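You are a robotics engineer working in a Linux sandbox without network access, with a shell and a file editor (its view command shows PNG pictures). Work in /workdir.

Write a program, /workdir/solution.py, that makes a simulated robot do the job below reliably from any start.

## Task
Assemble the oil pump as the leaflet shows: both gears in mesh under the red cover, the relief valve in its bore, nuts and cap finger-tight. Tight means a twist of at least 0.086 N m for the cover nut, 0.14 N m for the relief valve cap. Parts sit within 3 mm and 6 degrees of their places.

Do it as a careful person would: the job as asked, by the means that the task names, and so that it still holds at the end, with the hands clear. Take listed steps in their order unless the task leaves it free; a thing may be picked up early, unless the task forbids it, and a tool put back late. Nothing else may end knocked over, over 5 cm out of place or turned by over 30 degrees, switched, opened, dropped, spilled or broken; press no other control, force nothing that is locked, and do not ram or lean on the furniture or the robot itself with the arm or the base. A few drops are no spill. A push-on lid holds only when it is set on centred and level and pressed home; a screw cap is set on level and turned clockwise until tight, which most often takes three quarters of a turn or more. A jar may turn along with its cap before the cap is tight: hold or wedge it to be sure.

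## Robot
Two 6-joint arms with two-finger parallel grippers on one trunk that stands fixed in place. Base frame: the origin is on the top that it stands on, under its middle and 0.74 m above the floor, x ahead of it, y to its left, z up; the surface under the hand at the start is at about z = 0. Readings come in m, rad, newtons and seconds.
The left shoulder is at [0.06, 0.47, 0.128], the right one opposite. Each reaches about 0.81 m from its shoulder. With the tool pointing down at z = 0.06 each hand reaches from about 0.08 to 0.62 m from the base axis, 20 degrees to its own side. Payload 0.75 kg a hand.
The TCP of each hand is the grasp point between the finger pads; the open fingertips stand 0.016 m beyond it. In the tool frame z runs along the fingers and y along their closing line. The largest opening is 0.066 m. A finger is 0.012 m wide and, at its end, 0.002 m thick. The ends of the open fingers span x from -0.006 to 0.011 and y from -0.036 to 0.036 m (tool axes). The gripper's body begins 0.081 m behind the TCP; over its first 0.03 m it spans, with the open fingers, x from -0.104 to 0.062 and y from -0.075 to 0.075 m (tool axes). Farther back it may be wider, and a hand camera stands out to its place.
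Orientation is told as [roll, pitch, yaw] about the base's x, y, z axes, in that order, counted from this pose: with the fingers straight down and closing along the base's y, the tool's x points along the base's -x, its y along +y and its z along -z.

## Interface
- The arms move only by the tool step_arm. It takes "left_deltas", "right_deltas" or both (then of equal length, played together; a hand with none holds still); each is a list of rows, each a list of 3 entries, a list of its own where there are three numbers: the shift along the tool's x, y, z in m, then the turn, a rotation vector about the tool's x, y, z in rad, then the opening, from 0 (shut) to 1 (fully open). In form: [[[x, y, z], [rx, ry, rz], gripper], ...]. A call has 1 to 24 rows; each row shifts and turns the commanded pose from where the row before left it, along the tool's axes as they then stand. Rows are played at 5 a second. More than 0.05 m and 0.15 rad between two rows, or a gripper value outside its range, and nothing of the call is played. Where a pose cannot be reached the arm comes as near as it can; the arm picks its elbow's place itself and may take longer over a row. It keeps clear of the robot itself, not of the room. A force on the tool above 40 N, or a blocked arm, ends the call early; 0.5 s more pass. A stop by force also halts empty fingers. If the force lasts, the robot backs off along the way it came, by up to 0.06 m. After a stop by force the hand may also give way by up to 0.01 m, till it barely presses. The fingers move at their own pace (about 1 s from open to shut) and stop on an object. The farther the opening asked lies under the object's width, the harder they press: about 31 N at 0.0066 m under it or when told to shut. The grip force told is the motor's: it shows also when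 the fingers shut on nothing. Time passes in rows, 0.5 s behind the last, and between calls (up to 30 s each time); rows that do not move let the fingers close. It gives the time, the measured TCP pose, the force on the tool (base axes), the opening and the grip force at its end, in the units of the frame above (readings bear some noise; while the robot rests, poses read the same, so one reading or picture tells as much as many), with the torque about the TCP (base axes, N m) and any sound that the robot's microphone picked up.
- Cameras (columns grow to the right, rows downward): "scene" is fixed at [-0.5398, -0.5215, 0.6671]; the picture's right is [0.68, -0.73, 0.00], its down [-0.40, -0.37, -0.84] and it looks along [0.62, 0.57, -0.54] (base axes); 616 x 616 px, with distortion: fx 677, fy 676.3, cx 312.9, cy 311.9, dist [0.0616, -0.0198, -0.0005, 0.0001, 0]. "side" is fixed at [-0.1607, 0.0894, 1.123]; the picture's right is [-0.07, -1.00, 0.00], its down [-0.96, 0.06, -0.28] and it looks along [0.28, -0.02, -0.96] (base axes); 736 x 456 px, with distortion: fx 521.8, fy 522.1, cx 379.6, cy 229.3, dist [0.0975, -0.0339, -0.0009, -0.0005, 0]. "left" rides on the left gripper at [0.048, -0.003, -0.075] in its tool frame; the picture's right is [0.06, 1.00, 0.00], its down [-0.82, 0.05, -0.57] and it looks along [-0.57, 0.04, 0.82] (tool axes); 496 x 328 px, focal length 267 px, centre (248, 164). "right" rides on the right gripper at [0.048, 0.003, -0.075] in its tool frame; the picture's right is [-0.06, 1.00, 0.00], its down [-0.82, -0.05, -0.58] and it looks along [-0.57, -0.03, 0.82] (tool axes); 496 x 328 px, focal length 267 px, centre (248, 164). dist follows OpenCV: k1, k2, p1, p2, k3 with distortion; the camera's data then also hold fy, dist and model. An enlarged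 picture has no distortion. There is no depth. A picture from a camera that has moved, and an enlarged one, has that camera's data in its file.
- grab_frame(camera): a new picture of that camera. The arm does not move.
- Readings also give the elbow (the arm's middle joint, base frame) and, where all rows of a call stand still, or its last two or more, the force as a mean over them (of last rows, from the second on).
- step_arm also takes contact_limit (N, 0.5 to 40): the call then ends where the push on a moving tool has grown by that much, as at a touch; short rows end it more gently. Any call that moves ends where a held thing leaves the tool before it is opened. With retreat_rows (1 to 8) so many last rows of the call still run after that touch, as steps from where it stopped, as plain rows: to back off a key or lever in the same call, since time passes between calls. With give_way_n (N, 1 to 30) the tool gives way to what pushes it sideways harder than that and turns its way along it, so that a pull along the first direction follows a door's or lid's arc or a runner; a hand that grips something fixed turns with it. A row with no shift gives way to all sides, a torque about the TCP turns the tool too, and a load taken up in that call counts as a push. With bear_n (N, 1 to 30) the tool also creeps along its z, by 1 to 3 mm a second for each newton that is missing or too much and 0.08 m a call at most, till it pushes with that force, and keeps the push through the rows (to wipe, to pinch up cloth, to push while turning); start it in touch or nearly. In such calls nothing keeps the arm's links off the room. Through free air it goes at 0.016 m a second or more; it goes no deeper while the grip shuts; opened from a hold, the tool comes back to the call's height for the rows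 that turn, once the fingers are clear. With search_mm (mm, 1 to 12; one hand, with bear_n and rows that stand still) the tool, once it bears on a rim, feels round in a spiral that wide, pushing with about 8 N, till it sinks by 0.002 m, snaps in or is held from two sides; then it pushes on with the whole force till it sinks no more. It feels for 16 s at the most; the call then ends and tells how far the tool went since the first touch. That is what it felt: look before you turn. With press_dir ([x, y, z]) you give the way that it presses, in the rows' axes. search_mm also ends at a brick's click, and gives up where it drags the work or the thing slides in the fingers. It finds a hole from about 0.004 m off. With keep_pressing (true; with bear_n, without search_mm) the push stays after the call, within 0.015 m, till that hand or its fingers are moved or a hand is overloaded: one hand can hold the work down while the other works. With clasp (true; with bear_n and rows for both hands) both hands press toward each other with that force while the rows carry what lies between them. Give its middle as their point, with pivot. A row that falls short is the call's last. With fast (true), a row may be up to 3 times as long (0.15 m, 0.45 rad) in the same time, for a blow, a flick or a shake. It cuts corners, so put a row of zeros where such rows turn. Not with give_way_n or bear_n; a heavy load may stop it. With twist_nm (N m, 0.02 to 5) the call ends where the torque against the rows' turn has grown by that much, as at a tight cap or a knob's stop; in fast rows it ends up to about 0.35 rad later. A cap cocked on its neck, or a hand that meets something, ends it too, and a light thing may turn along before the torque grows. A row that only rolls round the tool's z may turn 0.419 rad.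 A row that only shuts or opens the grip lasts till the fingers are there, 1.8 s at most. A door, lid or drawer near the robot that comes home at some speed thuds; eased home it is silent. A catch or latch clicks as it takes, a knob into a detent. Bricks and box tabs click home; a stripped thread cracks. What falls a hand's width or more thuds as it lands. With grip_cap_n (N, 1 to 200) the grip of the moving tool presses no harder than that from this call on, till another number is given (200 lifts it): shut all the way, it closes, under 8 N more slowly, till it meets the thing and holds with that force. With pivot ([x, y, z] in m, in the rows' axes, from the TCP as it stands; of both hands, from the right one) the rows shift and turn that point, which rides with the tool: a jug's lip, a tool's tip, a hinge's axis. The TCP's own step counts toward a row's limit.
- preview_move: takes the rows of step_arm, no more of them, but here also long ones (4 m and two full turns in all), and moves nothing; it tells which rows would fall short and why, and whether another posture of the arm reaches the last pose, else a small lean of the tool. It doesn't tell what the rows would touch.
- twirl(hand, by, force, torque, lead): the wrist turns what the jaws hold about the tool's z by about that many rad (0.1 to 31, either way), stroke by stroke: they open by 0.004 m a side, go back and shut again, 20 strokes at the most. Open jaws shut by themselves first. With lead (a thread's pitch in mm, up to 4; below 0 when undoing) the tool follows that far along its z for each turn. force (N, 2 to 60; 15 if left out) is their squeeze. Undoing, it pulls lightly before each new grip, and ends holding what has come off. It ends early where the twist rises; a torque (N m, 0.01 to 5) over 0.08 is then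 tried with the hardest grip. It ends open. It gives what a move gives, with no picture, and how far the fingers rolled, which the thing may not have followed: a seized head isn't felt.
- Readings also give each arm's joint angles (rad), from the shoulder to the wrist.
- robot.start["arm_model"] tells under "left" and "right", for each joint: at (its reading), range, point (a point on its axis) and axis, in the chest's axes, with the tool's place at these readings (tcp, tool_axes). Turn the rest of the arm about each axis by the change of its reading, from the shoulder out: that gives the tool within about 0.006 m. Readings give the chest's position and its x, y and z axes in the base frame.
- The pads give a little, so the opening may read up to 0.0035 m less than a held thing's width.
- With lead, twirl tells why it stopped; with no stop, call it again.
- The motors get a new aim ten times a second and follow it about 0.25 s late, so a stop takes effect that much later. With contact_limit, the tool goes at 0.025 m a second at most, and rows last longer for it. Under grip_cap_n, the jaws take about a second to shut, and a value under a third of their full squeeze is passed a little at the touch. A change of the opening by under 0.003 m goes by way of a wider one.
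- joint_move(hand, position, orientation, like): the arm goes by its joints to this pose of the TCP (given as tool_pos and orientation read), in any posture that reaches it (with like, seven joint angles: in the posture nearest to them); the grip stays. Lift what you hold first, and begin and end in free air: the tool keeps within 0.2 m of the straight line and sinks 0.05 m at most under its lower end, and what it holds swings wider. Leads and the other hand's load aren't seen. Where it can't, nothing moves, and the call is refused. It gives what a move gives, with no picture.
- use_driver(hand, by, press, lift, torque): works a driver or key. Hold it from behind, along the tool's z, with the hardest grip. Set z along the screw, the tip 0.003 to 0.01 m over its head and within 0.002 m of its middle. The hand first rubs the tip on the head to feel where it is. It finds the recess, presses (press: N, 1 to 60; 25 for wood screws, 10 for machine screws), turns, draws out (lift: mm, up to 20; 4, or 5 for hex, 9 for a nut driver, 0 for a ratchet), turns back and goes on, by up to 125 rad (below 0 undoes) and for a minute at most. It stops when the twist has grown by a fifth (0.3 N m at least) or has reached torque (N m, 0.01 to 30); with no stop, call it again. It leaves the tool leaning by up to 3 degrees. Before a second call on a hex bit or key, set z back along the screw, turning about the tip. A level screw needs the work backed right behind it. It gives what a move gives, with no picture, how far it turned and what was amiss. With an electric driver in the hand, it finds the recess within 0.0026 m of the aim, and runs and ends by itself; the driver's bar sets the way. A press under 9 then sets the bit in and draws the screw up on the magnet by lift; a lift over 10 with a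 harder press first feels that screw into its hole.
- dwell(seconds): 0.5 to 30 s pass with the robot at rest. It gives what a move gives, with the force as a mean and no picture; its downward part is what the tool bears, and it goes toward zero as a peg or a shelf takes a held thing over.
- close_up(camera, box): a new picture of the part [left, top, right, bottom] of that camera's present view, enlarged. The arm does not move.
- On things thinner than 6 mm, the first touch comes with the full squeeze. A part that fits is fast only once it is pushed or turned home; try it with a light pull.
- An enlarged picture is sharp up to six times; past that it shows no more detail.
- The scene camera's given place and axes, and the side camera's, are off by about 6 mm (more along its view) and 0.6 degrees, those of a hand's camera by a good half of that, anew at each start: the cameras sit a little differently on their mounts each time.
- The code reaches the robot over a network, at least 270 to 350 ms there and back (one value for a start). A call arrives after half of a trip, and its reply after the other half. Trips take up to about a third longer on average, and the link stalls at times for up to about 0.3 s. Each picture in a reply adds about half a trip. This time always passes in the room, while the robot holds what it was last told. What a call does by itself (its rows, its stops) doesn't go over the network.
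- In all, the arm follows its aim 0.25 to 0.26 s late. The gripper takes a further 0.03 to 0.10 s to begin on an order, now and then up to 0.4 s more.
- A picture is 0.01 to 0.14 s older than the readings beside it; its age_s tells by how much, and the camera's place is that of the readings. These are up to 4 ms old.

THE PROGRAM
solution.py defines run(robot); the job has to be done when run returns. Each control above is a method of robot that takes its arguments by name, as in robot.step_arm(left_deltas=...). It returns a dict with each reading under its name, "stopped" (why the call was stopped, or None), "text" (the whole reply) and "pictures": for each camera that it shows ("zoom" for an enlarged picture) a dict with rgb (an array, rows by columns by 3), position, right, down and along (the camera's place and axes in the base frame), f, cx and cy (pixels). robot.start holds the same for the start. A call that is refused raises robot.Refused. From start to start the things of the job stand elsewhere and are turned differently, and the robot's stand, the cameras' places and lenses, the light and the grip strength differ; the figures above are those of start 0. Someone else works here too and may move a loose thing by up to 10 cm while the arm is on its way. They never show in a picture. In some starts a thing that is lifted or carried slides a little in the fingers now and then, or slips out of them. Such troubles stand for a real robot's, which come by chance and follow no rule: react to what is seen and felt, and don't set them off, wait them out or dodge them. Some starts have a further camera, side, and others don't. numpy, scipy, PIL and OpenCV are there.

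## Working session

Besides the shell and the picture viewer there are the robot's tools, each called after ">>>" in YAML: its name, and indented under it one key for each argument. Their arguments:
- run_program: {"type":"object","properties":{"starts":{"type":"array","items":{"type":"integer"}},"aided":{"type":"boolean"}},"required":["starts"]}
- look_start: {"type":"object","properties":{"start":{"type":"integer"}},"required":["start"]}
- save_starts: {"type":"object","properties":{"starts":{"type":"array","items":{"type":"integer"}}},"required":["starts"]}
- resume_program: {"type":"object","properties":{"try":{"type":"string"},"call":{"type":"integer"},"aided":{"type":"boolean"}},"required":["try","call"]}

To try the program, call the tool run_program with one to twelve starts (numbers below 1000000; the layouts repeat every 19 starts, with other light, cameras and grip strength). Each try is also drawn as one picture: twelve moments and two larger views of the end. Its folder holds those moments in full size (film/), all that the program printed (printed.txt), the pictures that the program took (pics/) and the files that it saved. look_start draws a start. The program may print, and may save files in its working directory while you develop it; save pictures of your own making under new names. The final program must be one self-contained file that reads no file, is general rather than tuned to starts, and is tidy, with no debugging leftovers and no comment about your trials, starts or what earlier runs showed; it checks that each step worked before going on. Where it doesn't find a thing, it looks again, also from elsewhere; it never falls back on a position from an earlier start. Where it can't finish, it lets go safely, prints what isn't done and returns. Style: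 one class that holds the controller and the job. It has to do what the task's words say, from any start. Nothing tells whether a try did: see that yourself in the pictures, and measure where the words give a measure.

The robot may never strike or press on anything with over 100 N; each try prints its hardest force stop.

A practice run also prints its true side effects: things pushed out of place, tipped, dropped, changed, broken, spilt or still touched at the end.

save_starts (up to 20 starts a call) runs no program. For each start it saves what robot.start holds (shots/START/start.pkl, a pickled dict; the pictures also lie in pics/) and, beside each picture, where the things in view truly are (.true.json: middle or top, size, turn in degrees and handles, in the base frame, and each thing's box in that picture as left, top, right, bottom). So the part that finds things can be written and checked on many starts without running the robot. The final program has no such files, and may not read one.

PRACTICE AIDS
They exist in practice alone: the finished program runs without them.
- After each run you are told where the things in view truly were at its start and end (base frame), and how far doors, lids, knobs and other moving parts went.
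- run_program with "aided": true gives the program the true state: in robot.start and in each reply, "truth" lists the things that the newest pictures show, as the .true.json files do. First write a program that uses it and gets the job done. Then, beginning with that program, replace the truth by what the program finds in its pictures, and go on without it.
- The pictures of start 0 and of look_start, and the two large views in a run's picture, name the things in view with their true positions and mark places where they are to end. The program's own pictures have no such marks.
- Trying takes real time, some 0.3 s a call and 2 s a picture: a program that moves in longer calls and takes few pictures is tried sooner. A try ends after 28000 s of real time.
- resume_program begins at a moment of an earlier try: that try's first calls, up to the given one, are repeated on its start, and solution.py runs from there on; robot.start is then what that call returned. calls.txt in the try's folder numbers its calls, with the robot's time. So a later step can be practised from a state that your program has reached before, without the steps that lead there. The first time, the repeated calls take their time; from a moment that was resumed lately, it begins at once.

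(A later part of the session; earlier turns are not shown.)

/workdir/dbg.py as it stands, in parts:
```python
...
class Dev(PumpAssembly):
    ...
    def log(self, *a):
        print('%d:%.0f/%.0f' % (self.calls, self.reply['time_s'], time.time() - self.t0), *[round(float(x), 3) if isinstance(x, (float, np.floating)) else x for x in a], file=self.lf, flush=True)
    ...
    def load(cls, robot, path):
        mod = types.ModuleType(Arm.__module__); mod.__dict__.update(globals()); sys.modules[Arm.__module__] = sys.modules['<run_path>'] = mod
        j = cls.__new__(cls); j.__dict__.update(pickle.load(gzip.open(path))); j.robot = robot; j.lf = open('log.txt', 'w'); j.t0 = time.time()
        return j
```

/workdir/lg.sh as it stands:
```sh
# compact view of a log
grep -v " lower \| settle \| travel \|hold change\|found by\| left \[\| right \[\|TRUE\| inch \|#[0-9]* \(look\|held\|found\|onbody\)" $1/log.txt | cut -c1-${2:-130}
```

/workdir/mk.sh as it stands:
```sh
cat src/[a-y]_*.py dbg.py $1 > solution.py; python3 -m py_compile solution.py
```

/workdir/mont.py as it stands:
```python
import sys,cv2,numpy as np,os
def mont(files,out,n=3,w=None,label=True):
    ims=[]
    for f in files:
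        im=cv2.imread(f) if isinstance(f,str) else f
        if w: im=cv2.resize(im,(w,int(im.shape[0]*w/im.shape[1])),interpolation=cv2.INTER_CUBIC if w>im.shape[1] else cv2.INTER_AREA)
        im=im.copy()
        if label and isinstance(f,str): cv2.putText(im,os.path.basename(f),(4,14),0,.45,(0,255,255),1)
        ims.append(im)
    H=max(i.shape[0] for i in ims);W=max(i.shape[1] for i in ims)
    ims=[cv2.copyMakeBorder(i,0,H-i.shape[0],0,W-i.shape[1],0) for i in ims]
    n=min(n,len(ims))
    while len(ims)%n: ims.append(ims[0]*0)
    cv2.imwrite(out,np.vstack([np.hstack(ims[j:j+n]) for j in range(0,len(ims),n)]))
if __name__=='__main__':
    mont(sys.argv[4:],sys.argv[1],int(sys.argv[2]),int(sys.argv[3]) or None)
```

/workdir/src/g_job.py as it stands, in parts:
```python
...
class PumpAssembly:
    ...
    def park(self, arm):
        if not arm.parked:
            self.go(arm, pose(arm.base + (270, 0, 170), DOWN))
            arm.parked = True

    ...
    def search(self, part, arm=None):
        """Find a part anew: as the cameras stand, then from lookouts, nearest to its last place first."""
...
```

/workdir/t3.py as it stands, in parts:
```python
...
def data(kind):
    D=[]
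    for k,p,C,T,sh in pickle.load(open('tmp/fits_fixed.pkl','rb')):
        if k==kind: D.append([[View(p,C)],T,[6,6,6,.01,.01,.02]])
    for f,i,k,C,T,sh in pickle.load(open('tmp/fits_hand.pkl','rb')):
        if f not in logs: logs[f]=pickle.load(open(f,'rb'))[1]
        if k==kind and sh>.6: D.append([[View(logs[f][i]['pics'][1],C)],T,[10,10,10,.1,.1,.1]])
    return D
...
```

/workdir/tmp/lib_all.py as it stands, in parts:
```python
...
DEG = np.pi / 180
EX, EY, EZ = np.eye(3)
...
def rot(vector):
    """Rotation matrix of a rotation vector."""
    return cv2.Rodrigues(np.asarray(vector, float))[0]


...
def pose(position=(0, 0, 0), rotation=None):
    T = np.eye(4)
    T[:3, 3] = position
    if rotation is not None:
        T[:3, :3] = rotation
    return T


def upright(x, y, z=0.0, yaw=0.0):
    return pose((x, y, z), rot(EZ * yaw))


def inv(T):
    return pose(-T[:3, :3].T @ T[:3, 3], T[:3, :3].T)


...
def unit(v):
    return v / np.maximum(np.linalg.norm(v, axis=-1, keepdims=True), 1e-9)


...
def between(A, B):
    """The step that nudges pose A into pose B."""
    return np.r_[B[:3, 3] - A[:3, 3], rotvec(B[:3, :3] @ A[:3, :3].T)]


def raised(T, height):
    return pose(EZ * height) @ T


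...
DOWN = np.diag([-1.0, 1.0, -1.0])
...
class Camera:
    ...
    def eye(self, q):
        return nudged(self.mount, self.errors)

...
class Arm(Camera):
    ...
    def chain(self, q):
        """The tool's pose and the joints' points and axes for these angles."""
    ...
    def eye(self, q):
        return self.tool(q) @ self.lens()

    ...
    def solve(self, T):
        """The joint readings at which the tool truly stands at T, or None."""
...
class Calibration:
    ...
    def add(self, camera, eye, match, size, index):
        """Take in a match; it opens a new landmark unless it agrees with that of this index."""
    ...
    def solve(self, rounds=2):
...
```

```bash
cd /workdir; sh lg.sh runs/019_start3 | tail -32; echo; sh lg.sh runs/019_start6 110 | sed -n '/DONE cover/,$p' | head -120
```

```text
215:396/496 SETBACK the right arm fell short
218:401/500 PLAN nut 98.611 right 30.5 True
221:405/505 SETBACK the right arm fell short
221:405/505 Traceback (most recent call last):
  File "solution.py", line 1812, in run
    j.assemble()
    ~~~~~~~~~~^^
  File "solution.py", line 1758, in assemble
    self.persist(self.place, part, seat, engage)
    ~~~~~~~~~~~~^^^^^^^^^^^^^^^^^^^^^^^^^^^^^^^^
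  File "solution.py", line 1750, in persist
    raise trouble or Setback('it did not work after several tries')
  File "solution.py", line 1745, in persist
    if action(*arguments):
       ~~~~~~^^^^^^^^^^^^
  File "solution.py", line 1636, in place
    self.pick(arm, part, grip)
    ~~~~~~~~~^^^^^^^^^^^^^^^^^
  File "solution.py", line 1553, in pick
    self.settle(arm, raised(part.T @ grip.G, clear + 5), 1.5)
    ~~~~~~~~~~~^^^^^^^^^^^^^^^^^^^^^^^^^^^^^^^^^^^^^^^^^^^^^^
  File "solution.py", line 1289, in settle
    self.glide(arm, T)
    ~~~~~~~~~~^^^^^^^^
  File "solution.py", line 1281, in glide
    self.follow(arm, [arm.q] + waypoints, pace)
    ~~~~~~~~~~~^^^^^^^^^^^^^^^^^^^^^^^^^^^^^^^^
  File "solution.py", line 1268, in follow
    raise Setback(f'the {arm.name} arm fell short')
<run_path>.Setback: the right arm fell short

221:405/505 STATE end cpu 54.598

155:258/363 STATE DONE cover cpu 45.004
155:258/363 PLAN nut 44.897 right 30.5 True
165:284/386 gap 13.2 force 21.1
183:310/429 SHORT nut 0.792
188:315/437 on body [ 0.18 -0.02  1.23  0.12 -0.5  -0.03]
188:315/437 SWEEP 22.213 right 240.0
192:326/448 on body [ 0.28 -0.12 -0.79  0.08 -0.54 -0.28]
195:333/455 regrip 13.2 [-0.13 -0.47 -0.25  0.02  0.04 -0.31]
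197:338/467 swift 4.189 to turn 33.51 twist 0.07 None [ 0.3  -0.65  0.86]
200:343/473 on body [ 0.51  0.79 -0.86 -0.98 -1.01  0.99]
203:351/481 regrip 13.2 [ 0.38 -0.73  0.51 -0.02 -0.07 -0.04]
205:355/494 swift 4.189 to turn 29.322 twist 0.04 None [0.67 0.02 1.04]
208:360/500 on body [ 0.6  -0.2  -0.06  0.86  1.35  0.56]
208:360/500 SETBACK the nut is not on its thread
211:365/504 SWEEP 22.735 right 240.0
214:367/509 on body [ 0.38  0.1   0.79  0.23 -0.5  -1.01]
219:377/518 regrip 13.2 [-0.17 -0.07  0.4  -0.02  0.08  0.36]
221:382/529 swift 4.189 to turn 25.133 twist 0.04 None [-0.46 -0.05  1.35]
224:386/536 on body [ 0.4  -0.61  0.17  0.28 -0.07  0.26]
225:388/539 regrip 13.2 [-0.06 -0.23  0.25  0.06  0.04  0.31]
227:393/550 swift 4.189 to turn 20.944 twist 0.08 None [-0.49 -0.06  1.03]
230:398/556 on body [ 0.3  -0.9  -0.76  0.83 -0.21  0.22]
231:400/559 regrip 13.2 [-0.27  0.09  0.15  0.07  0.15  0.01]
233:405/571 swift 4.189 to turn 16.755 twist 0.04 None [-0.5   0.18  0.77]
236:409/577 on body [ 0.51 -0.68 -1.17  1.43 -0.54 -0.33]
237:411/580 regrip 13.2 [-0.48  0.21 -0.2   0.02  0.04 -0.76]
239:416/591 swift 4.189 to turn 12.566 twist 0.03 None [-0.72  0.82  0.76]
242:421/596 on body [ 0.1  -0.98  1.63  0.79 -0.28  0.78]
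243:423/599 regrip 13.2 [-0.71  0.17 -0.38  0.04  0.03  0.11]
245:428/611 swift 4.189 to turn 8.378 twist 0.03 None [-0.08  0.45  0.27]
248:432/618 on body [-0.39 -0.5  -0.62  1.04 -0.93 -0.7 ]
249:434/622 regrip 13.2 [-0.65 -0.03 -1.02  0.1  -0.17 -1.41]
251:439/637 swift 4.189 to turn 4.189 twist 0.0 None [-0.69  0.13 -0.09]
254:444/644 on body [-0.23 -0.75 -0.07  1.66 -1.07  1.52]
255:446/647 regrip 13.2 [-0.17  0.13 -0.97  0.11 -0.34 -0.51]
257:449/658 swift 2.189 to turn 2.0 twist 0.06 None [-0.48  0.18 -0.67]
276:474/726 on body [-0.36 -0.85  0.75  0.88 -0.4   0.54]
278:480/733 regrip 13.2 [-0.08  0.    0.09  0.01  0.04 -0.35]
279:481/736 swift 0.0 to turn -0.094 twist 0 None [-0.08  0.    0.09]
288:491/757 on body [  0.27  -0.04   0.14   0.44  -0.1  -13.06]
288:491/757 STATE DONE nut cpu 51.006
288:491/757 PLAN nut 11.807 right 0 True
294:504/768 gap 13.2 force 21.4
310:524/806 SHORT nut -2.773
315:529/814 on body [-0.45  0.1   0.76 -0.41 -0.29 -0.25]
315:529/814 SWEEP 20.739 right 240.0
318:535/821 on body [-0.05 -0.02 -0.4   0.03 -0.36  0.61]
321:541/825 regrip 13.2 [ 0.64  0.37  0.28 -0.04  0.14 -0.09]
323:545/836 swift 4.189 to turn 33.51 twist 0.0 None [-0.66  0.54  1.27]
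326:550/842 on body [ 0.2  -0.3  -0.07  0.24 -0.02  0.07]
330:556/847 regrip 13.2 [ 0.38  0.1   0.53  0.07 -0.13  0.23]
332:561/859 swift 4.189 to turn 29.322 twist 0.01 None [0.35 0.06 1.39]
335:566/865 on body [ 0.05 -0.24  0.    0.33 -0.07  0.37]
336:567/867 regrip 13.2 [ 0.61  0.01  0.67  0.17 -0.02  0.12]
338:572/877 swift 4.189 to turn 25.133 twist -0.01 None [0.5  0.44 1.13]
341:577/883 on body [-0.07  0.07  0.18 -0.37 -0.37 -0.66]
342:578/884 regrip 13.2 [ 0.1   0.22  0.19  0.21 -0.11 -0.15]
344:583/897 swift 4.189 to turn 20.944 twist -0.01 None [0.58 0.46 0.97]
347:588/902 on body [-0.61  0.17 -0.15  0.02 -0.1   0.14]
348:589/905 regrip 13.2 [ 0.23 -0.14 -0.01  0.32 -0.24 -0.44]
350:594/917 swift 4.189 to turn 16.755 twist 0.07 None [ 0.81 -0.21  0.54]
353:599/923 on body [-0.4   0.59  0.53 -0.1  -0.35  0.44]
354:601/926 regrip 13.2 [ 0.16 -0.21 -0.78  0.38 -0.41 -0.49]
356:606/938 swift 4.189 to turn 12.566 twist 0.03 None [ 0.67  0.11 -0.04]
359:610/943 on body [-0.4   0.82  0.02 -0.58 -0.57  0.76]
360:612/946 regrip 13.2 [ 0.24  0.04 -1.18  0.54 -0.5  -0.13]
362:617/959 swift 4.189 to turn 8.378 twist 0.06 None [ 0.39  0.18 -0.45]
365:622/965 on body [-0.7   0.65 -0.2   0.21 -0.07  0.21]
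367:625/968 regrip 13.2 [-0.05 -0.3  -0.52 -0.2  -0.01 -0.53]
369:630/983 swift 4.189 to turn 4.189 twist 0.0 None [ 0.54 -0.02  0.34]
372:634/989 on body [-1.03  0.14  0.16  0.43 -0.06  1.15]
376:640/996 regrip 13.2 [-0.17  0.09  0.91 -0.11  0.02 -0.1 ]
378:644/1007 swift 2.189 to turn 2.0 twist 0.04 None [-0.05  0.73  1.25]
397:669/1077 on body [-1.34 -0.1  -0.62  0.02 -0.28  0.78]
401:676/1084 regrip 13.2 [-0.02 -0.01 -0.73 -0.12 -0.02  0.3 ]
402:676/1086 swift 0.0 to turn -0.094 twist 0 None [-0.1   0.07 -0.68]
409:684/1100 on body [ -0.35  -0.22   0.39  -0.13   0.15 -26.08]
409:684/1100 STATE DONE nut cpu 56.238
409:684/1100 PLAN plunger 46.769 right 30.5 True
417:700/1113 gap 5.6 force 21.3
438:730/1165 SHORT plunger 2.36
443:735/1174 on body [-0.06 -0.24  1.76 -0.16  0.38  1.38]
443:735/1174 STATE DONE plunger cpu 58.499
443:735/1175 PLAN spring 6.713 right 0 True
452:751/1187 gap 10.9 force 20.9
471:776/1232 SHORT spring 0.478
476:781/1239 on body [ 0.42  0.11 -0.47  0.14  0.58 11.88]
476:781/1239 STATE DONE spring cpu 60.874
476:781/1239 PLAN cap 6.827 right 0 True
484:795/1251 gap 26.4 force 20.5
503:820/1290 SHORT cap -0.573
508:825/1298 on body [-0.02  0.36 -0.59  0.43  0.12 -0.35]
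508:825/1298 SWEEP 21.404 right 240.0
512:834/1307 on body [ 0.58  0.09  0.36 -0.36  0.03 -0.45]
518:843/1314 regrip 26.4 [-0.18  0.39  1.1   0.08 -0.11 -0.15]
520:848/1329 swift 4.189 to turn 20.944 twist 0.06 None [0.03 0.25 2.02]
523:853/1335 on body [ 0.44  0.07 -0.03 -0.38 -0.06 -0.33]
524:854/1337 regrip 26.4 [ 0.3  -0.28  1.37  0.34 -0.09 -0.92]
526:859/1352 swift 4.189 to turn 16.755 twist 0.09 None [-0.13 -0.31  2.1 ]
529:863/1358 on body [ 0.76  0.23 -0.04 -0.54  0.07  0.46]
534:871/1366 regrip 26.4 [0.73 0.53 0.68 0.25 0.   0.03]
536:876/1379 swift 4.189 to turn 12.566 twist 0.06 None [0.35 1.03 1.54]
539:881/1385 on body [ 0.35  1.05  0.25 -0.73  0.12  0.66]
540:883/1388 regrip 26.4 [-0.32  0.4   0.1   0.43  0.25 -0.21]
542:888/1402 swift 4.189 to turn 8.378 twist 0.02 None [0.39 0.91 0.74]
545:892/1408 on body [-0.69  0.63 -0.13 -1.32 -0.51 -0.2 ]
549:898/1414 regrip 26.4 [ 0.04 -0.24 -0.92 -0.14  0.14 -0.12]
551:903/1435 swift 4.189 to turn 4.189 twist 0.1 None [0.74 0.14 0.16]
554:908/1442 on body [-0.69  0.56  0.05 -1.69 -0.64  0.93]
556:911/1446 regrip 26.4 [-0.77 -0.16  0.91  0.08 -0.15 -0.37]
558:915/1457 swift 2.189 to turn 2.0 twist 0.05 None [ 0.65 -0.2   1.24]
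579:939/1527 on body [  0.18   0.09  -0.8    0.37  -0.35 -17.72]
579:939/1527 STATE DONE cap cpu 65.94
581:949/1533 STATE end cpu 66.072
```

```bash
cd /workdir && for s in 2 5 6; do echo == $s; grep "inch\|DONE nut\|DONE cap\|SETB" runs/019_start$s/log.txt | awk '{ if ($2=="inch") printf "%.1f:%s(%d) ", $3,$5,$7*1000; else print "|",$3,$4 }'; done
```

```text
== 2
| the idler
| the left
| the cover
| the nut
1.9:0.01(-24) 1.7:0.09(-19) 1.6:0.01(-19) 1.5:0.04(-21) 1.3:0.05(-21) 1.2:0.04(-15) 1.1:0.06(-18) 1.0:0.05(-19) 0.8:0.03(-19) 0.7:0.02(-23) 0.6:0.01(-12) 0.4:0.04(-17) 0.3:0.07(-23) 0.2:0.03(-20) 0.0:0.07(-23) -0.1:0.06(-15) -0.2:0.0(-20) -0.4:0.09(-23) -0.5:0.13(-27) -0.6:0.19(-27) -0.7:0.25(-35) | DONE nut
| the nut
1.9:0.09(9) 1.7:0.04(11) 1.6:0.06(14) 1.5:0.07(9) 1.3:0.09(13) 1.2:0.03(13) 1.1:0.0(14) 1.0:0.04(11) 0.8:0.06(15) 0.7:0.06(7) 0.6:0.06(10) 0.4:0.06(12) 0.3:0.07(14) 0.2:0.05(7) 0.0:0.04(13) -0.1:0.03(13) -0.2:0.01(14) -0.4:0.09(11) -0.5:0.13(20) -0.6:0.19(29) -0.7:0.25(30) | DONE nut
1.9:0.12(21) 1.7:0.04(12) 1.6:0.05(19) 1.5:0.08(21) 1.3:0.09(16) 1.2:0.05(15) 1.1:0.08(16) 1.0:0.05(18) 0.8:0.03(18) 0.7:0.07(20) 0.6:0.01(20) 0.4:0.0(16) 0.3:0.06(18) 0.2:0.0(17) 0.0:0.11(23) -0.1:0.18(23) -0.2:0.29(22) | DONE cap
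== 5
| the left
| the cover
| the nut
1.9:0.06(-22) 1.7:0.03(-17) 1.6:0.06(-18) 1.5:0.01(-20) 1.3:-0.01(-19) 1.2:0.07(-19) 1.1:0.04(-20) 1.0:0.01(-18) 0.8:0.02(-16) 0.7:-0.06(-11) 0.6:0.03(-15) 0.4:0.0(-17) 0.3:0.01(-20) 0.2:0.02(-19) 0.0:0.01(-15) -0.1:0.03(-26) -0.2:0.11(-25) -0.4:0.15(-28) -0.5:0.28(-33) | DONE nut
| a pose
| a pose
| a pose
| a pose
| the nut
1.9:0.03(-24) 1.7:0.03(-28) 1.6:0.03(-28) 1.5:0.05(-26) 1.3:0.05(-28) 1.2:0.04(-28) 1.1:0.05(-28) 1.0:0.03(-32) 0.8:0.06(-25) 0.7:0.0(-32) 0.6:0.04(-28) 0.4:0.05(-32) 0.3:0.06(-33) 0.2:0.05(-31) 0.0:0.1(-31) -0.1:0.2(-42) -0.2:0.23(-42) | DONE nut
| the cap
1.9:0.07(-32) 1.7:0.1(-30) 1.6:0.05(-30) 1.5:0.05(-29) 1.3:0.1(-30) 1.2:0.08(-32) 1.1:0.09(-30) 1.0:0.13(-35) 0.8:0.03(-29) 0.7:0.04(-27) 0.6:0.05(-30) 0.4:0.04(-28) 0.3:0.05(-29) 0.2:0.07(-30) 0.0:0.11(-32) -0.1:0.18(-41) -0.2:0.26(-43) | DONE cap
== 6
| the cover
| the nut
1.9:0.05(19) 1.7:0.06(18) 1.6:0.04(16) 1.5:0.07(18) 1.3:0.05(18) 1.2:0.02(16) 1.1:0.03(15) 1.0:0.06(18) 0.8:0.05(20) 0.7:0.05(16) 0.6:0.03(16) 0.4:0.04(18) 0.3:0.04(18) 0.2:0.03(18) 0.0:0.07(19) -0.1:0.05(21) -0.2:0.01(12) -0.4:0.11(18) -0.5:0.15(21) -0.6:0.24(28) | DONE nut
1.9:0.04(24) 1.7:0.03(25) 1.6:0.02(28) 1.5:0.02(27) 1.3:0.06(26) 1.2:0.06(25) 1.1:0.04(26) 1.0:-0.02(20) 0.8:0.03(31) 0.7:0.04(29) 0.6:0.02(22) 0.4:0.01(22) 0.3:0.04(25) 0.2:-0.01(25) 0.0:0.03(28) -0.1:0.08(26) -0.2:0.2(38) -0.4:0.21(36) | DONE nut
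1.9:0.09(38) 1.7:0.07(39) 1.6:0.09(34) 1.5:0.08(37) 1.3:0.02(30) 1.2:0.09(35) 1.1:0.1(32) 1.0:0.08(28) 0.8:0.08(35) 0.7:0.06(31) 0.6:0.0(32) 0.4:0.06(41) 0.3:0.09(37) 0.2:0.1(35) 0.0:0.15(42) -0.1:0.27(47) | DONE cap
```

```bash
cd /workdir && for s in 2 5 6; do echo == $s; grep -B4 "SETB" runs/019_start$s/log.txt | grep -v "left \[\|right \[" | cut -c1-150; done | head -120
```

```text
== 2
95:177/255 gap 12.2 force 32.2
96:177/256     TRUE idler [182. 279.   0.] -38.0 0
96:177/256 hold change [ 0.09  0.39  0.21  0.01  0.17 -0.17] gap 12.2
96:177/256 #40 held_idler share 0.8 454 T [178.51 278.87  -0.25] yaw -0.9 tilt 0.2 lm None
97:179/258 SETBACK the idler has left the fingers
98:180/259 SETBACK the left arm was stopped: stopped in row 1 (left hand): the held thing left the tool; the commanded pose is now the measured one
--
150:259/362 settle 3 [-0.74  0.03 -0.86 -0.05 -0.09  0.16]
151:260/364 lower [  1.22   1.35 -34.1   -0.08   0.11   0.14] [2.4, -5.0, 11.3]
152:262/367 lower [  1.22   1.57 -33.96   0.55   0.11  -0.15] [1.4, -7.1, 14.3]
152:262/367 SHORT cover 32.956
153:264/370 SETBACK the cover did not go in
--
235:406/571     TRUE cover [214.  -6.  48.] 113.0 0
235:406/571     TRUE nut [195.  39.  67.] 72.0 0
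235:406/571 on body [-0.36 -0.52  3.88 -0.4   0.84  7.06]
235:406/571 #79 onbody_nut share 0.354 362 T [190.48  37.84  71.44] yaw 18.5 tilt 0.9 lm None
235:406/571 SETBACK the nut is not on its thread
--
389:665/1003     TRUE nut [195.  39.  62.] 36.0 0
389:665/1003     TRUE nut [232. -52.  65.] 162.0 0
389:665/1003 on body [-0.39  0.07  3.05  0.16 -0.49 14.04]
389:665/1003 #106 onbody_nut share 0.27 371 T [231.22 -49.34  68.84] yaw -64.5 tilt 0.5 lm None
389:665/1003 SETBACK the nut is not on its thread
== 5
115:200/272 #48 held_cover share 0.941 457 T [100.34 256.6   -0.16] yaw 74.6 tilt 0.1 lm None
117:203/277     TRUE cover [101. 256.  24.] 75.0 1
117:203/277 hold change [-0.03  0.    0.06  0.   -0.05 -0.01] gap 56.0
117:203/277 #49 held_cover share 0.956 457 T [100.33 258.95  24.06] yaw 74.7 tilt 0.6 lm None
118:207/281 SETBACK the left arm was stopped: stopped in row 14 (left hand): the held thing left the tool; the commanded pose is now the measured one
--
125:216/292 SEARCH cover
126:216/294     TRUE cover [ 47. 180.   0.] 153.0 0
128:216/298 #52 found_cover share 0.867 587 T [ 46.78 182.18  -0.04] yaw 153.2 tilt 0.0 lm 12
128:216/298 found by side [0.53 0.87 1.   2.93]
128:216/298 SETBACK the cover was not where it had been
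--
243:418/578     TRUE idler [160.  37.  12.] -132.0 0
243:418/578     TRUE nut [139.  14.  65.] -8.0 0
243:418/578 on body [ 0.26 -0.22 -2.65 -0.59  0.24 -6.17]
243:418/578 #80 onbody_nut share 0.423 333 T [137.62  14.34  61.41] yaw -75.4 tilt 0.6 lm None
243:418/578 SETBACK the nut is not on its thread
--
302:510/751 settle 2 [-0.85 -1.21  0.5   0.07  0.   -0.17]
303:510/752 #89 look_nut share 0.812 394 T [222.47 -74.23  -0.11] yaw 54.6 tilt 0.0 lm 10
304:512/754 settle 1 [-0.4  -0.34  1.25 -0.1  -0.25  0.16]
305:513/756 gap 16.6 force 28.1
306:515/757 SETBACK a pose is out of the reach of the left arm
307:516/759 SETBACK a pose is out of the reach of the left arm
308:517/760 SETBACK a pose is out of the reach of the left arm
309:519/761 SETBACK a pose is out of the reach of the left arm
--
367:611/896     TRUE nut [203.  88.  67.] 112.0 0
367:611/896     TRUE nut [138.  15.  62.] -28.0 0
367:611/896 on body [-0.2  -0.46  0.15  2.02 -0.39  5.07]
367:611/896 #104 onbody_nut share 0.344 358 T [202.31  88.32  67.22] yaw 56.2 tilt 2.1 lm None
367:611/896 SETBACK the nut is not on its thread
--
582:963/1435     TRUE nut [139.  18.  62.] -28.0 0
582:963/1435     TRUE cap [209.  22.  50.] -114.0 0
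582:963/1435 on body [ 0.02 -0.26  3.15  1.24 -0.73  9.49]
582:963/1435 #150 onbody_cap share 0.368 416 T [207.3   19.97  52.84] yaw -164.7 tilt 1.4 lm None
582:963/1435 SETBACK the cap is not on its thread
== 6
129:226/304 settle 1 [ 0.62 -0.19 -0.73 -0.07  0.23  0.27]
130:227/307 lower [  0.5    1.25 -35.9    0.54   0.     0.29] [1.0, -9.7, 13.7]
131:229/310 lower [  0.46   1.37 -35.81   0.79   0.02   0.15] [-0.1, -3.0, 10.4]
131:229/310 SHORT cover 34.813
132:230/313 SETBACK the cover did not go in
--
208:360/500     TRUE cover [ 144. -111.   48.] 92.0 0
208:360/500     TRUE nut [143. -62.  68.] -134.0 0
208:360/500 on body [ 0.6  -0.2  -0.06  0.86  1.35  0.56]
208:360/500 #76 onbody_nut share 0.395 392 T [146.7  -64.43  66.83] yaw 46.2 tilt 1.6 lm None
208:360/500 SETBACK the nut is not on its thread
```

```bash
cd /workdir && sed -n '/DONE cover/,$p' runs/019_start3/log.txt | cut -c1-200 | head -16; python3 - <<'E'
import pickle,numpy as np
np.set_printoptions(precision=3,suppress=True,linewidth=200)
m=pickle.load(open('/workdir/runs/019_start3/moves.pkl','rb'))
for x in m[-4:]: print(x[0],x[1],x[2],x[3],x[4])
E
tail -3 runs/019_start3/calls.txt
```

```text
181:344/447 STATE DONE cover cpu 52.164
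181:344/447 left [-1.14  0.62  5.05  0.2   0.09  0.11] [-1.45 -0.08 -0.05  2.43  2.75 -1.94  0.   -0.02 -0.04  0.18 -0.24  0.  ] [ 0.94  3.48 -0.1  -0.69 -3.45 -4.19] [ 0.02 -1.31 -1.09 -2.1  -2.54 -0
181:344/447 right [ 1.91  3.23 -6.83 -0.04  0.46 -0.06] [ 1.45 -0.15  0.66 -2.35 -1.21  0.9   0.    0.02 -0.08  0.11 -0.04  0.  ] [-0.51 -1.15  3.15  6.9  -3.21 -5.95] [-2.84 -6.95  4.54  2.32 -3.95 -
181:344/447 PLAN nut 99.661 right 30.5 True
182:350/451 travel right 4 [ 128.66 -353.9    70.03] [ 0.17 -0.97  0.09 -0.27 -0.02  0.12]
183:350/452 #71 look_nut share 0.79 372 T [ 119.65 -363.56   -0.51] yaw 51.7 tilt 0.0 lm 3
184:352/454 SETBACK the right arm fell short
187:357/457 PLAN nut 98.498 right 30.5 True
188:358/458 SETBACK the right arm fell short
188:358/458 PLAN nut 98.498 right 30.5 True
189:360/460 travel right 4 [ 127.82 -353.19   69.53] [-0.08 -2.1  -1.93 -0.19  0.23 -0.31]
190:360/461 #72 look_nut share 0.807 367 T [ 119.97 -364.16   -0.49] yaw 53.5 tilt 0.0 lm 3
191:362/463 SETBACK the right arm fell short
194:367/467 PLAN nut 99.116 right 30.5 True
195:368/468 travel right 4 [ 127.82 -353.55   69.54] [-1.   -0.99 -1.52 -0.35  0.34  0.18]
196:368/469 #73 look_nut share 0.804 373 T [ 119.78 -364.19   -0.42] yaw 54.3 tilt 0.0 lm 3
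right 396.3 [ 0.997 -0.408  2.551  0.057  1.276  0.04 ] [ 1.    -0.33   2.657  0.061  1.09   0.038] [ 0.997 -0.392  2.584  0.056  1.227  0.04 ]
right 399.9 [ 0.998 -0.391  2.585  0.057  1.225  0.041] [ 0.998 -0.475  2.509  0.057  1.385  0.044] [ 1.005 -0.475  2.508  0.054  1.388  0.045]
right 402.8 [ 1.011 -0.475  2.506  0.054  1.389  0.052] [ 0.997 -0.408  2.554  0.058  1.273  0.039] [ 0.997 -0.405  2.551  0.059  1.276  0.037]
right 404.9 [ 0.997 -0.405  2.551  0.059  1.276  0.037] [ 1.002 -0.329  2.657  0.059  1.09   0.034] [ 1.    -0.387  2.581  0.06   1.227  0.037]
219 402.8 s step_arm
220 403.2 s close_up
221 404.9 s step_arm
```

```bash
cd /workdir && cat > exp10.py <<'E'
def run(robot):
    j=Dev(robot); a=j.arms[1]; j.park(a); out=[]
    print(a.limits.T)
    for r in (110,125,140,160,190):
      for lean in (-15,0,15,30,45):
        for yaw in (0,90,180,270):
          for z in (20,):
            b=1.05
            T=upright(*(a.base+rot(EZ*b)@(r,0,z)),b)@pose(rotation=rot(EY*lean*DEG)@rot(EZ*yaw*DEG)@DOWN)
            q=a.solve(T)
            at=a.chain(a.command)[0]; st=between(np.eye(4),inv(at)@T)
            rep=robot.preview_move(right_deltas=[[(st[:3]/1000).tolist(),st[3:].tolist(),0.4]])
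            if not out: print({k:v for k,v in rep.items() if k!='pictures'})
            out.append((r,lean,yaw,q,rep['text']))
            j.log(r,lean,yaw,None if q is None else q.round(2),rep['text'][:330].replace('\n',' | '))
E
sh mk.sh exp10.py
```

```text
(no output)
```

>>> run_program:
  starts: [3]
  aided: true

```text
start 3: the program ran to its end; ended at 47 s after 102 calls; force stops 0; side effects: none; picture: runs/020_start3/film.png
truly, at the start (base frame, m): oil pump body middle [0.094, -0.198, 0.039], turned 147.0 degrees; drive gear middle [0.085, -0.016, 0.035], turned 67.0 degrees; idler gear middle [0.236, 0.399, 0.025], turned 71.0 degrees; pump cover middle [0.129, 0.204, 0.013], turned 170.0 degrees; relief plunger middle [0.272, -0.032, 0.018], turned 49.0 degrees; relief spring middle [0.143, -0.085, 0.014], turned -3.0 degrees; cover nut middle [0.119, -0.362, 0.006], turned 52.0 degrees; cover nut middle [0.39, -0.204, 0.006], turned 2.0 degrees; relief valve cap middle [0.235, 0.025, 0.017], turned -41.0 degrees; leaflet middle [0.447, 0.059, 0.133], turned -80.0 degrees; duct tape middle [0.5, -0.35, 0.024], turned -78.0 degrees
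truly, at the end (base frame, m): oil pump body middle [0.094, -0.198, 0.039], turned 147.0 degrees; drive gear middle [0.085, -0.016, 0.035], turned 67.0 degrees; idler gear middle [0.236, 0.399, 0.025], turned 71.0 degrees; pump cover middle [0.129, 0.204, 0.013], turned 170.0 degrees; relief plunger middle [0.272, -0.032, 0.018], turned 49.0 degrees; relief spring middle [0.143, -0.085, 0.014], turned -3.0 degrees; cover nut middle [0.119, -0.362, 0.006], turned 52.0 degrees; cover nut middle [0.39, -0.204, 0.006], turned 2.0 degrees; relief valve cap middle [0.235, 0.025, 0.017], turned -41.0 degrees; leaflet middle [0.447, 0.059, 0.133], turned -80.0 degrees; duct tape middle [0.5, -0.35, 0.024], turned -78.0 degrees
[[-3.05 -1.82  0.03 -3.05 -1.83 -3.05]
 [ 3.05  1.22  3.11  3.05  2.2   3.05]]
{'stopped': None, 'text': "right hand would fall short: row 1 (row 1: the arm would meet the robot's body; short by 0.088 m and 0.332 rad; no clear posture reaches the last pose from here)", 'right hand would fall short': "row 1 (row 1: the arm would meet the robot's body; short by 0.088 m and 0.332 rad; no clear posture reaches the last pose from here)", 'truth': [{'name': 'oil pump body', 'centre': [0.094, -0.198, 0.039], 'size': [0.128, 0.107, 0.077], 'yaw': 147.0, 'tilt': 0, 'foot_top_z': [0.0, 0.077]}, {'name': 'drive gear', 'centre': [0.085, -0.016, 0.035], 'size': [0.041, 0.04, 0.07], 'yaw': 67.0, 'tilt': 0, 'foot_top_z': [0.0, 0.07]}, {'name': 'idler gear', 'centre': [0.236, 0.399, 0.025], 'size': [0.041, 0.04, 0.05], 'yaw': 71.0, 'tilt': 0, 'foot_top_z': [0.0, 0.05]}, {'name': 'pump cover', 'centre': [0.129, 0.204, 0.013], 'size': [0.116, 0.056, 0.026], 'yaw': 170.0, 'tilt': 0, 'foot_top_z': [0.0, 0.026]}, {'name': 'relief plunger', 'centre': [0.272, -0.032, 0.018],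 'size': [0.014, 0.014, 0.036], 'yaw': 49.0, 'tilt': 0, 'foot_top_z': [0.0, 0.036]}, {'name': 'relief spring', 'centre': [0.143, -0.085, 0.014], 'size': [0.012, 0.012, 0.028], 'yaw': -3.0, 'tilt': 0, 'foot_top_z': [0.0, 0.028]}, {'name': 'cover nut', 'centre': [0.119, -0.362, 0.006], 'size': [0.019, 0.019, 0.011], 'yaw': 52.0, 'tilt': 0, 'foot_top_z': [0.0, 0.011]}, {'name': 'cover nut', 'centre': [0.39, -0.204, 0.006], 'size': [0.019, 0.019, 0.011], 'yaw': 2.0, 'tilt': 0, 'foot_top_z': [0.0, 0.011]}, {'name': 'relief valve cap', 'centre': [0.235, 0.025, 0.017], 'size': [0.031, 0.027, 0.034], 'yaw': -41.0, 'tilt': 0, 'foot_top_z': [0.0, 0.034]}, {'name': 'leaflet', 'centre': [0.447, 0.059, 0.133], 'size': [0.42, 0.193, 0.265], 'yaw': -80.0, 'tilt': 0, 'foot_top_z': [0.0, 0.265]}, {'name': 'duct tape', 'centre': [0.5, -0.35, 0.024], 'size': [0.115, 0.115, 0.048], 'yaw': -78.0, 'tilt': 0, 'foot_top_z': [0.0, 0.048]}]}
```

```bash
cd /workdir && python3 - <<'E'
import re
rows=[l for l in open('runs/020_start3/log.txt') if 'travel' not in l]
seen=set()
for i,l in enumerate(rows):
    p=l.split(); m=re.search(r'short by ([\d.]+)',l); q=re.search(r'\[(.*?)\]',l)
    t=re.sub(r'[\d.]+','#',l.split(']')[-1].split('None')[-1])
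    if i%4==0: print('\n',p[1],p[2],q and q.group(1).split()[1:5],end=' ')
    print(p[3]+':'+(m.group(1) if m else 'ok'),end=' ')
    seen.add(t)
print(); print(*seen)
E
```

```text
 110 -15 None 0:0.088 90:0.126 180:0.122 270:0.108 
 110 0 None 0:0.079 90:0.122 180:0.122 270:0.107 
 110 15 ['-0.34', '2.73', '-0.', '1.02'] 0:0.073 90:0.119 180:0.121 270:0.104 
 110 30 ['-0.1', '2.6', '-0.', '1.17'] 0:0.081 90:0.119 180:0.121 270:0.103 
 110 45 ['0.13', '2.47', '-0.', '1.33'] 0:0.086 90:0.113 180:0.121 270:0.1 
 125 -15 ['0.262,', '0.0'] 0:0.064 90:0.119 180:0.114 270:0.105 
 125 0 ['0.122,', '0.0'] 0:0.035 90:0.114 180:0.113 270:0.101 
 125 15 ['-0.29', '2.68', '-0.', '1.01'] 0:ok 90:0.11 180:0.111 270:0.098 
 125 30 ['-0.06', '2.54', '-0.', '1.18'] 0:ok 90:0.108 180:0.109 270:0.095 
 125 45 ['0.16', '2.42', '-0.', '1.35'] 0:ok 90:0.105 180:0.108 270:0.093 
 140 -15 ['0.122,', '0.0'] 0:0.039 90:0.112 180:0.108 270:0.099 
 140 0 ['-0.46', '2.78', '-0.', '0.83'] 0:ok 90:0.105 180:0.104 270:0.095 
 140 15 ['-0.23', '2.63', '-0.', '1.01'] 0:ok 90:0.097 180:0.101 270:0.089 
 140 30 ['-0.02', '2.49', '-0.', '1.19'] 0:ok 90:0.092 180:0.095 270:0.084 
 140 45 ['0.19', '2.36', '-0.', '1.37'] 0:ok 90:0.09 180:0.089 270:0.079 
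 160 -15 ['-0.07,', '-0.052'] 0:0.018 90:0.101 180:0.095 270:0.091 
 160 0 ['-0.38', '2.72', '-0.', '0.8'] 0:ok 90:0.087 180:0.079 270:0.082 
 160 15 ['-0.17', '2.57', '-0.', '1.01'] 0:ok 90:0.067 180:0.008 270:0.067 
 160 30 ['0.04', '2.42', '-0.', '1.21'] 0:ok 90:ok 180:0.01 270:ok 
 160 45 ['0.24', '2.29', '-0.', '1.4'] 0:ok 90:ok 180:0.011 270:ok 
 190 -15 None 0:ok 90:0.074 180:0.026 270:0.067 
 190 0 ['-0.26', '2.63', '-0.', '0.78'] 0:ok 90:ok 180:0.006 270:ok 
 190 15 ['-0.08', '2.46', '-0.', '1.02'] 0:ok 90:ok 180:0.009 270:ok 
 190 30 ['0.11', '2.31', '-0.', '1.24'] 0:ok 90:ok 180:0.01 270:ok 
 190 45 ['0.3', '2.17', '-0.', '1.45'] 0:ok 90:ok 180:0.011 270:ok 
 every row is in reach
  right hand would fall short: row # (row #: the arm would meet the robot's body; short by # m and # rad; another posture of the arm reaches the last pose)
  rad about the base axes)
  right hand would fall short: row # (row #: the arm would meet the robot's body; short by # m and # rad; no clear posture reaches the last pose from here)
```

```bash
cd /workdir && cat > exp10.py <<'E'
import re
def run(robot):
    j=Dev(robot)
    for a in j.arms: j.park(a)
    def edge(a,z,lean,yaw,b,op=0.4,to=60,frm=270):
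        b=-b*DEG*np.sign(a.base[1]); rows=[]; at=a.chain(a.command)[0]
        for r,zz in ((frm,max(z,100)),(frm,z),(to,z)):
            T=upright(*(a.base+rot(EZ*b)@(r,0,zz)),b)@pose(rotation=rot(EY*lean*DEG)@rot(EZ*yaw*DEG)@DOWN)
            st=between(np.eye(4),inv(at)@T); at=T; rows.append([(st[:3]/1000).tolist(),st[3:].tolist(),op])
        t=robot.preview_move(**{a.name+'_deltas':rows})['text']
        m=re.search(r'row 3: (.*?)short by ([\d.]+)',t)
        if not m: return 'ok' if 'every' in t else '?'
        return '%d%s'%(to+np.sign(frm-to)*float(m.group(2))*1000,'' if 'meet' in m.group(1) else '*')
    a=j.arms[1]
    for lean in (0,15,30,45):
        for yaw in (0,30,60,90,135,165):
            if lean in (15,45) and yaw not in (0,90): continue
            j.log('lean',lean,'yaw',yaw,[edge(a,z,lean,yaw,60) for z in (15,30,60,100,160,230)])
    for a in j.arms:
        for z in (15,60): j.log('bearing',a.name,z,[edge(a,z,15,0,b) for b in (0,20,40,60,80,100,120)])
    j.log('open',[edge(a,15,15,y,60,op) for y in (0,90) for op in (0,1)])
    for yaw in (0,90,165):
      for z in (15,60,160): j.log('trunk',yaw,z,[edge(a,z,0,yaw,b,to=600) for b in (97,92,88,85,82,79)])
E
sh mk.sh exp10.py
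```

```text
(no output)
```

>>> run_program:
  starts: [3]
  aided: true

```text
start 3: the program ran to its end; ended at 90 s after 187 calls; force stops 0; side effects: none; picture: runs/021_start3/film.png
truly, at the start (base frame, m): oil pump body middle [0.094, -0.198, 0.039], turned 147.0 degrees; drive gear middle [0.085, -0.016, 0.035], turned 67.0 degrees; idler gear middle [0.236, 0.399, 0.025], turned 71.0 degrees; pump cover middle [0.129, 0.204, 0.013], turned 170.0 degrees; relief plunger middle [0.272, -0.032, 0.018], turned 49.0 degrees; relief spring middle [0.143, -0.085, 0.014], turned -3.0 degrees; cover nut middle [0.119, -0.362, 0.006], turned 52.0 degrees; cover nut middle [0.39, -0.204, 0.006], turned 2.0 degrees; relief valve cap middle [0.235, 0.025, 0.017], turned -41.0 degrees; leaflet middle [0.447, 0.059, 0.133], turned -80.0 degrees; duct tape middle [0.5, -0.35, 0.024], turned -78.0 degrees
truly, at the end (base frame, m): oil pump body middle [0.094, -0.198, 0.039], turned 147.0 degrees; drive gear middle [0.085, -0.016, 0.035], turned 67.0 degrees; idler gear middle [0.236, 0.399, 0.025], turned 71.0 degrees; pump cover middle [0.129, 0.204, 0.013], turned 170.0 degrees; relief plunger middle [0.272, -0.032, 0.018], turned 49.0 degrees; relief spring middle [0.143, -0.085, 0.014], turned -3.0 degrees; cover nut middle [0.119, -0.362, 0.006], turned 52.0 degrees; cover nut middle [0.39, -0.204, 0.006], turned 2.0 degrees; relief valve cap middle [0.235, 0.025, 0.017], turned -41.0 degrees; duct tape middle [0.5, -0.35, 0.024], turned -78.0 degrees; leaflet middle [0.447, 0.059, 0.133], turned -80.0 degrees
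```

```bash
cd /workdir && cut -d' ' -f2- runs/021_start3/log.txt | tr -d "',"
```

```text
travel left 4 [330. 470. 170.] [ 0.13 -0.18  1.98 -0.02 -0.31  0.1 ]
travel right 4 [ 330. -470.  170.] [-0.01  0.2   1.41 -0.12 -0.51 -0.19]
lean 0 yaw 0 [145 139 127 121 ok ok]
lean 0 yaw 30 [152 152 140 123 ok ok]
lean 0 yaw 60 [175 175 160 141 ok ok]
lean 0 yaw 90 [175 174 165 148 ok ok]
lean 0 yaw 135 [? ? ? ? ? ?]
lean 0 yaw 165 [? ? ? ? ? ?]
lean 15 yaw 0 [124 124 126 115 ok ok]
lean 15 yaw 90 [160 160 156 104 ok ok]
lean 30 yaw 0 [118 123 128 116 ok ok]
lean 30 yaw 30 [125 127 130 114 ok ok]
lean 30 yaw 60 [143 146 148 103 ok ok]
lean 30 yaw 90 [151 152 152 103 ok ok]
lean 30 yaw 135 [? ? ? ? ? ?]
lean 30 yaw 165 [? ? ? ? ? ?]
lean 45 yaw 0 [114 125 131 107 ok ?]
lean 45 yaw 90 [148 151 149 101 65 ?]
bearing left 15 [125 124 122 125 119 121 121]
bearing left 60 [125 127 125 126 121 123 123]
bearing right 15 [125 124 122 124 121 122 119]
bearing right 60 [125 127 125 126 121 124 123]
open [124 124 160 160]
trunk 0 15 [341 400 398 412 ok ok]
trunk 0 60 [347 415 422 592* 592* 592*]
trunk 0 160 [432 443 560* 560* 560* 559*]
trunk 90 15 [? ? 424 420 ok ok]
trunk 90 60 [? ? 423 427 592* 592*]
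trunk 90 160 [? ? 560* 560* 560* 560*]
trunk 165 15 [? ? ? ? ? ?]
trunk 165 60 [? ? ? ? ? ?]
trunk 165 160 [? ? ? ? ? ?]
```

```bash
cd /workdir && cat > exp10.py <<'E'
import re
def run(robot):
    j=Dev(robot)
    for a in j.arms: j.park(a)
    rng=np.random.default_rng(int(abs(robot.start['pictures']['side']['position'][0])*1e4)); data=[]
    while len(data)<420:
        a=j.arms[rng.integers(2)]; kind=len(data)%2
        R=rot(unit(np.r_[rng.normal(size=2),0])*rng.uniform(0,50)*DEG*(rng.random()<0.7))@rot(EZ*rng.uniform(0,6.28))@DOWN
        if kind:
            b=-np.sign(a.base[1])*rng.uniform(0,110)*DEG; z=rng.uniform(12,110)
            p0,p1=a.base+rot(EZ*b)@(260,0,z),a.base+rot(EZ*b)@(90,0,z)
        else:
            b=np.sign(a.base[1])*rng.uniform(-40,110)*DEG; z=rng.uniform(3.5,12)**2
            p0,p1=rot(EZ*b)@(210,0,z),rot(EZ*b)@(10,0,z)
        A,B=pose(p0,R),pose(p1,R); qa,qb=a.solve(A),a.solve(pose(p0*.4+p1*.6,R))
        if qa is None or qb is None or abs(qa[5]-qb[5])>2 or max(abs(qa[5]),abs(qb[5]))>2.8: continue
        rows=[]; at=a.chain(a.command)[0]
        for T in (raised(a.chain((a.q*2+qa)/3)[0],40),raised(a.chain((a.q+2*qa)/3)[0],60),A,B):
            st=between(np.eye(4),inv(at)@T); at=T; rows.append([(st[:3]/1000).tolist(),st[3:].tolist(),0.4])
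        t=robot.preview_move(**{a.name+'_deltas':rows})['text']
        data.append((a.name,kind,A,B,t))
    pickle.dump(data,open('self.pkl','wb'))
E
sh mk.sh exp10.py
```

```text
(no output)
```

>>> run_program:
  starts: [3,0]

```text
start 3: the program ran to its end; ended at 191 s after 425 calls; force stops 0; side effects: none; picture: runs/022_start3/film.png
truly, at the start (base frame, m): oil pump body middle [0.094, -0.198, 0.039], turned 147.0 degrees; drive gear middle [0.085, -0.016, 0.035], turned 67.0 degrees; idler gear middle [0.236, 0.399, 0.025], turned 71.0 degrees; pump cover middle [0.129, 0.204, 0.013], turned 170.0 degrees; relief plunger middle [0.272, -0.032, 0.018], turned 49.0 degrees; relief spring middle [0.143, -0.085, 0.014], turned -3.0 degrees; cover nut middle [0.119, -0.362, 0.006], turned 52.0 degrees; cover nut middle [0.39, -0.204, 0.006], turned 2.0 degrees; relief valve cap middle [0.235, 0.025, 0.017], turned -41.0 degrees; leaflet middle [0.447, 0.059, 0.133], turned -80.0 degrees; duct tape middle [0.5, -0.35, 0.024], turned -78.0 degrees
truly, at the end (base frame, m): oil pump body middle [0.094, -0.198, 0.039], turned 147.0 degrees; drive gear middle [0.085, -0.016, 0.035], turned 67.0 degrees; idler gear middle [0.236, 0.399, 0.025], turned 71.0 degrees; pump cover middle [0.129, 0.204, 0.013], turned 170.0 degrees; relief plunger middle [0.272, -0.032, 0.018], turned 49.0 degrees; relief spring middle [0.143, -0.085, 0.014], turned -3.0 degrees; cover nut middle [0.119, -0.362, 0.006], turned 52.0 degrees; cover nut middle [0.39, -0.204, 0.006], turned 2.0 degrees; relief valve cap middle [0.235, 0.025, 0.017], turned -41.0 degrees; duct tape middle [0.5, -0.35, 0.024], turned -78.0 degrees; leaflet middle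 [0.447, 0.059, 0.133], turned -80.0 degrees

start 0: the program ran to its end; ended at 146 s after 424 calls; force stops 0; side effects: none; picture: runs/022_start0/film.png
truly, at the start (base frame, m): oil pump body middle [0.149, -0.045, 0.039], turned 102.0 degrees; drive gear middle [0.022, 0.153, 0.035], turned -53.0 degrees; idler gear middle [0.085, 0.231, 0.025], turned 46.0 degrees; pump cover middle [0.136, 0.121, 0.013], turned -46.0 degrees; relief plunger middle [0.048, -0.053, 0.018], turned 72.0 degrees; relief spring middle [0.148, -0.169, 0.014], turned 110.0 degrees; cover nut middle [0.16, -0.221, 0.006], turned 169.0 degrees; cover nut middle [0.317, -0.23, 0.006], turned -13.0 degrees; relief valve cap middle [0.047, -0.245, 0.017], turned 1.0 degrees; duct tape middle [0.5, -0.45, 0.024], turned -78.0 degrees; leaflet middle [0.423, 0.072, 0.133], turned -98.0 degrees
truly, at the end (base frame, m): oil pump body middle [0.149, -0.045, 0.039], turned 102.0 degrees; drive gear middle [0.022, 0.153, 0.035], turned -53.0 degrees; idler gear middle [0.085, 0.231, 0.025], turned 46.0 degrees; pump cover middle [0.136, 0.121, 0.013], turned -46.0 degrees; relief plunger middle [0.048, -0.053, 0.018], turned 72.0 degrees; relief spring middle [0.148, -0.169, 0.014], turned 110.0 degrees; cover nut middle [0.16, -0.221, 0.006], turned 169.0 degrees; cover nut middle [0.317, -0.23, 0.006], turned -13.0 degrees; relief valve cap middle [0.047, -0.245, 0.017], turned 1.0 degrees; duct tape middle [0.5, -0.45, 0.024], turned -78.0 degrees; leaflet middle [0.423, 0.072, 0.133], turned -98.0 degrees
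```

```bash
cd /workdir && cat > t13.py <<'E'
from dev import *
import re
from scipy.optimize import least_squares
np.set_printoptions(precision=1,suppress=True,linewidth=200)
D=sum((pickle.load(open(f'runs/022_start{s}/self.pkl','rb')) for s in (0,3)),[])
S={0:[],1:[]}; other=0
for n,k,A,B,t in D:
    m=re.search(r'fall short: row 4 \(row 4: the arm would meet.*?short by ([\d.]+)',t)
    if not m: other+=1; continue
    T=B.copy(); T[:3,3]+=unit((A-B)[:3,3])*float(m.group(1))*1000
    if k: T[:3,3]-=(60,470 if n=='left' else -470,0)
    S[k].append(T)
print(other,len(S[0]),len(S[1])); S={k:np.array(v) for k,v in S.items()}
def seg(P,a,b):
    d=b-a; t=np.clip((P-a)@d/(d@d),0,1); return np.linalg.norm(P-a-t[...,None]*d,axis=-1)
def room(p,k,full=False):
    H=p[8:].reshape(-1,4); H=np.vstack([H,H*(1,-1,1,1)]); T=S[k]
    P=np.einsum('nij,hj->nhi',T[:,:3,:3],H[:,:3])+T[:,None,:3,3]
    if k: d=np.linalg.norm(P-(p[0],0,p[1]),axis=-1)-p[2]
    else: d=np.minimum(seg(P,np.array([p[7],0,0]),np.array([p[7],0,p[3]]))-p[4],seg(P,np.array([p[5],0,60.]),np.array([p[6],0,460.]))-25)
    return d-H[:,3] if full else (d-H[:,3]).min(1)
rng=np.random.default_rng(0); best=None
H0=np.array([[0,0,-10,25],[0,20,-55,35],[0,50,-100,40],[-75,0,-115,40],[45,0,-90,30]],float)
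for i in range(40):
    p0=np.r_[0,50,100,50,55,0,-125,0,(H0+rng.normal(0,7,H0.shape)*(i>0)).ravel()]
    r=least_squares(lambda p:np.r_[room(p,0),room(p,1),0.03*(p-p0)],p0,loss='soft_l1',f_scale=1.5)
    if best is None or r.cost<best.cost: best=r
p=best.x; print(best.cost,p[:8]); print(p[8:].reshape(-1,4))
for k in (0,1): print(np.percentile(room(p,k),[0,2,10,50,90,98,100]),np.bincount(room(p,k,True).argmin(1)%5))
E
python3 t13.py
```

```text
5 419 416
3572.6551351569824 [   1.    29.6  125.4   35.2   57.4   20.3 -140.5    0.4]
[[   1.9   34.7   -6.    10. ]
 [   1.    39.9  -43.4   21.7]
 [  -0.9   49.   -86.3   25.4]
 [ -96.2    9.9 -117.7   12.3]
 [  60.    -7.4 -107.9    1.7]]
[-15.   -6.3  -3.5  -0.1   3.7   8.3  15. ] [105 127  82  71  34]
[-28.3 -23.5  -8.4  -0.1   7.   10.1  14.7] [239 165   6   3   3]
```

```bash
cd /workdir && cat >> t13.py <<'E'
import matplotlib; matplotlib.use('Agg'); import matplotlib.pyplot as plt
fig,ax=plt.subplots(2,4,figsize=(14,7))
for k in (0,1):
    T=S[k]; r=room(p,k); rad=unit(T[:,:3,3]*(1,1,0))
    yaw=np.degrees(np.arctan2(np.abs((T[:,:3,1]*rad).sum(1)),-(T[:,:3,0]*rad).sum(1))); lean=np.degrees(np.arcsin(-(T[:,:3,2]*rad).sum(1)))
    R=np.hypot(T[:,0,3],T[:,1,3])
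    ax[k,0].scatter(T[:,0,3],T[:,1,3],c=r,cmap='coolwarm',s=12,vmin=-15,vmax=15); ax[k,1].scatter(R,T[:,2,3],c=r,cmap='coolwarm',s=12,vmin=-15,vmax=15); ax[k,2].scatter(yaw,R,c=T[:,2,3],cmap='jet',s=12); ax[k,3].scatter(lean,r,c=yaw,s=12)
plt.tight_layout(); plt.savefig('tmp/m.png',dpi=80)
E
sed -i 's/range(40)/range(12)/' t13.py; python3 t13.py 2>&1 | tail -3
```

```text
    import matplotlib; matplotlib.use('Agg'); import matplotlib.pyplot as plt
    ^^^^^^^^^^^^^^^^^
ModuleNotFoundError: No module named 'matplotlib'
```

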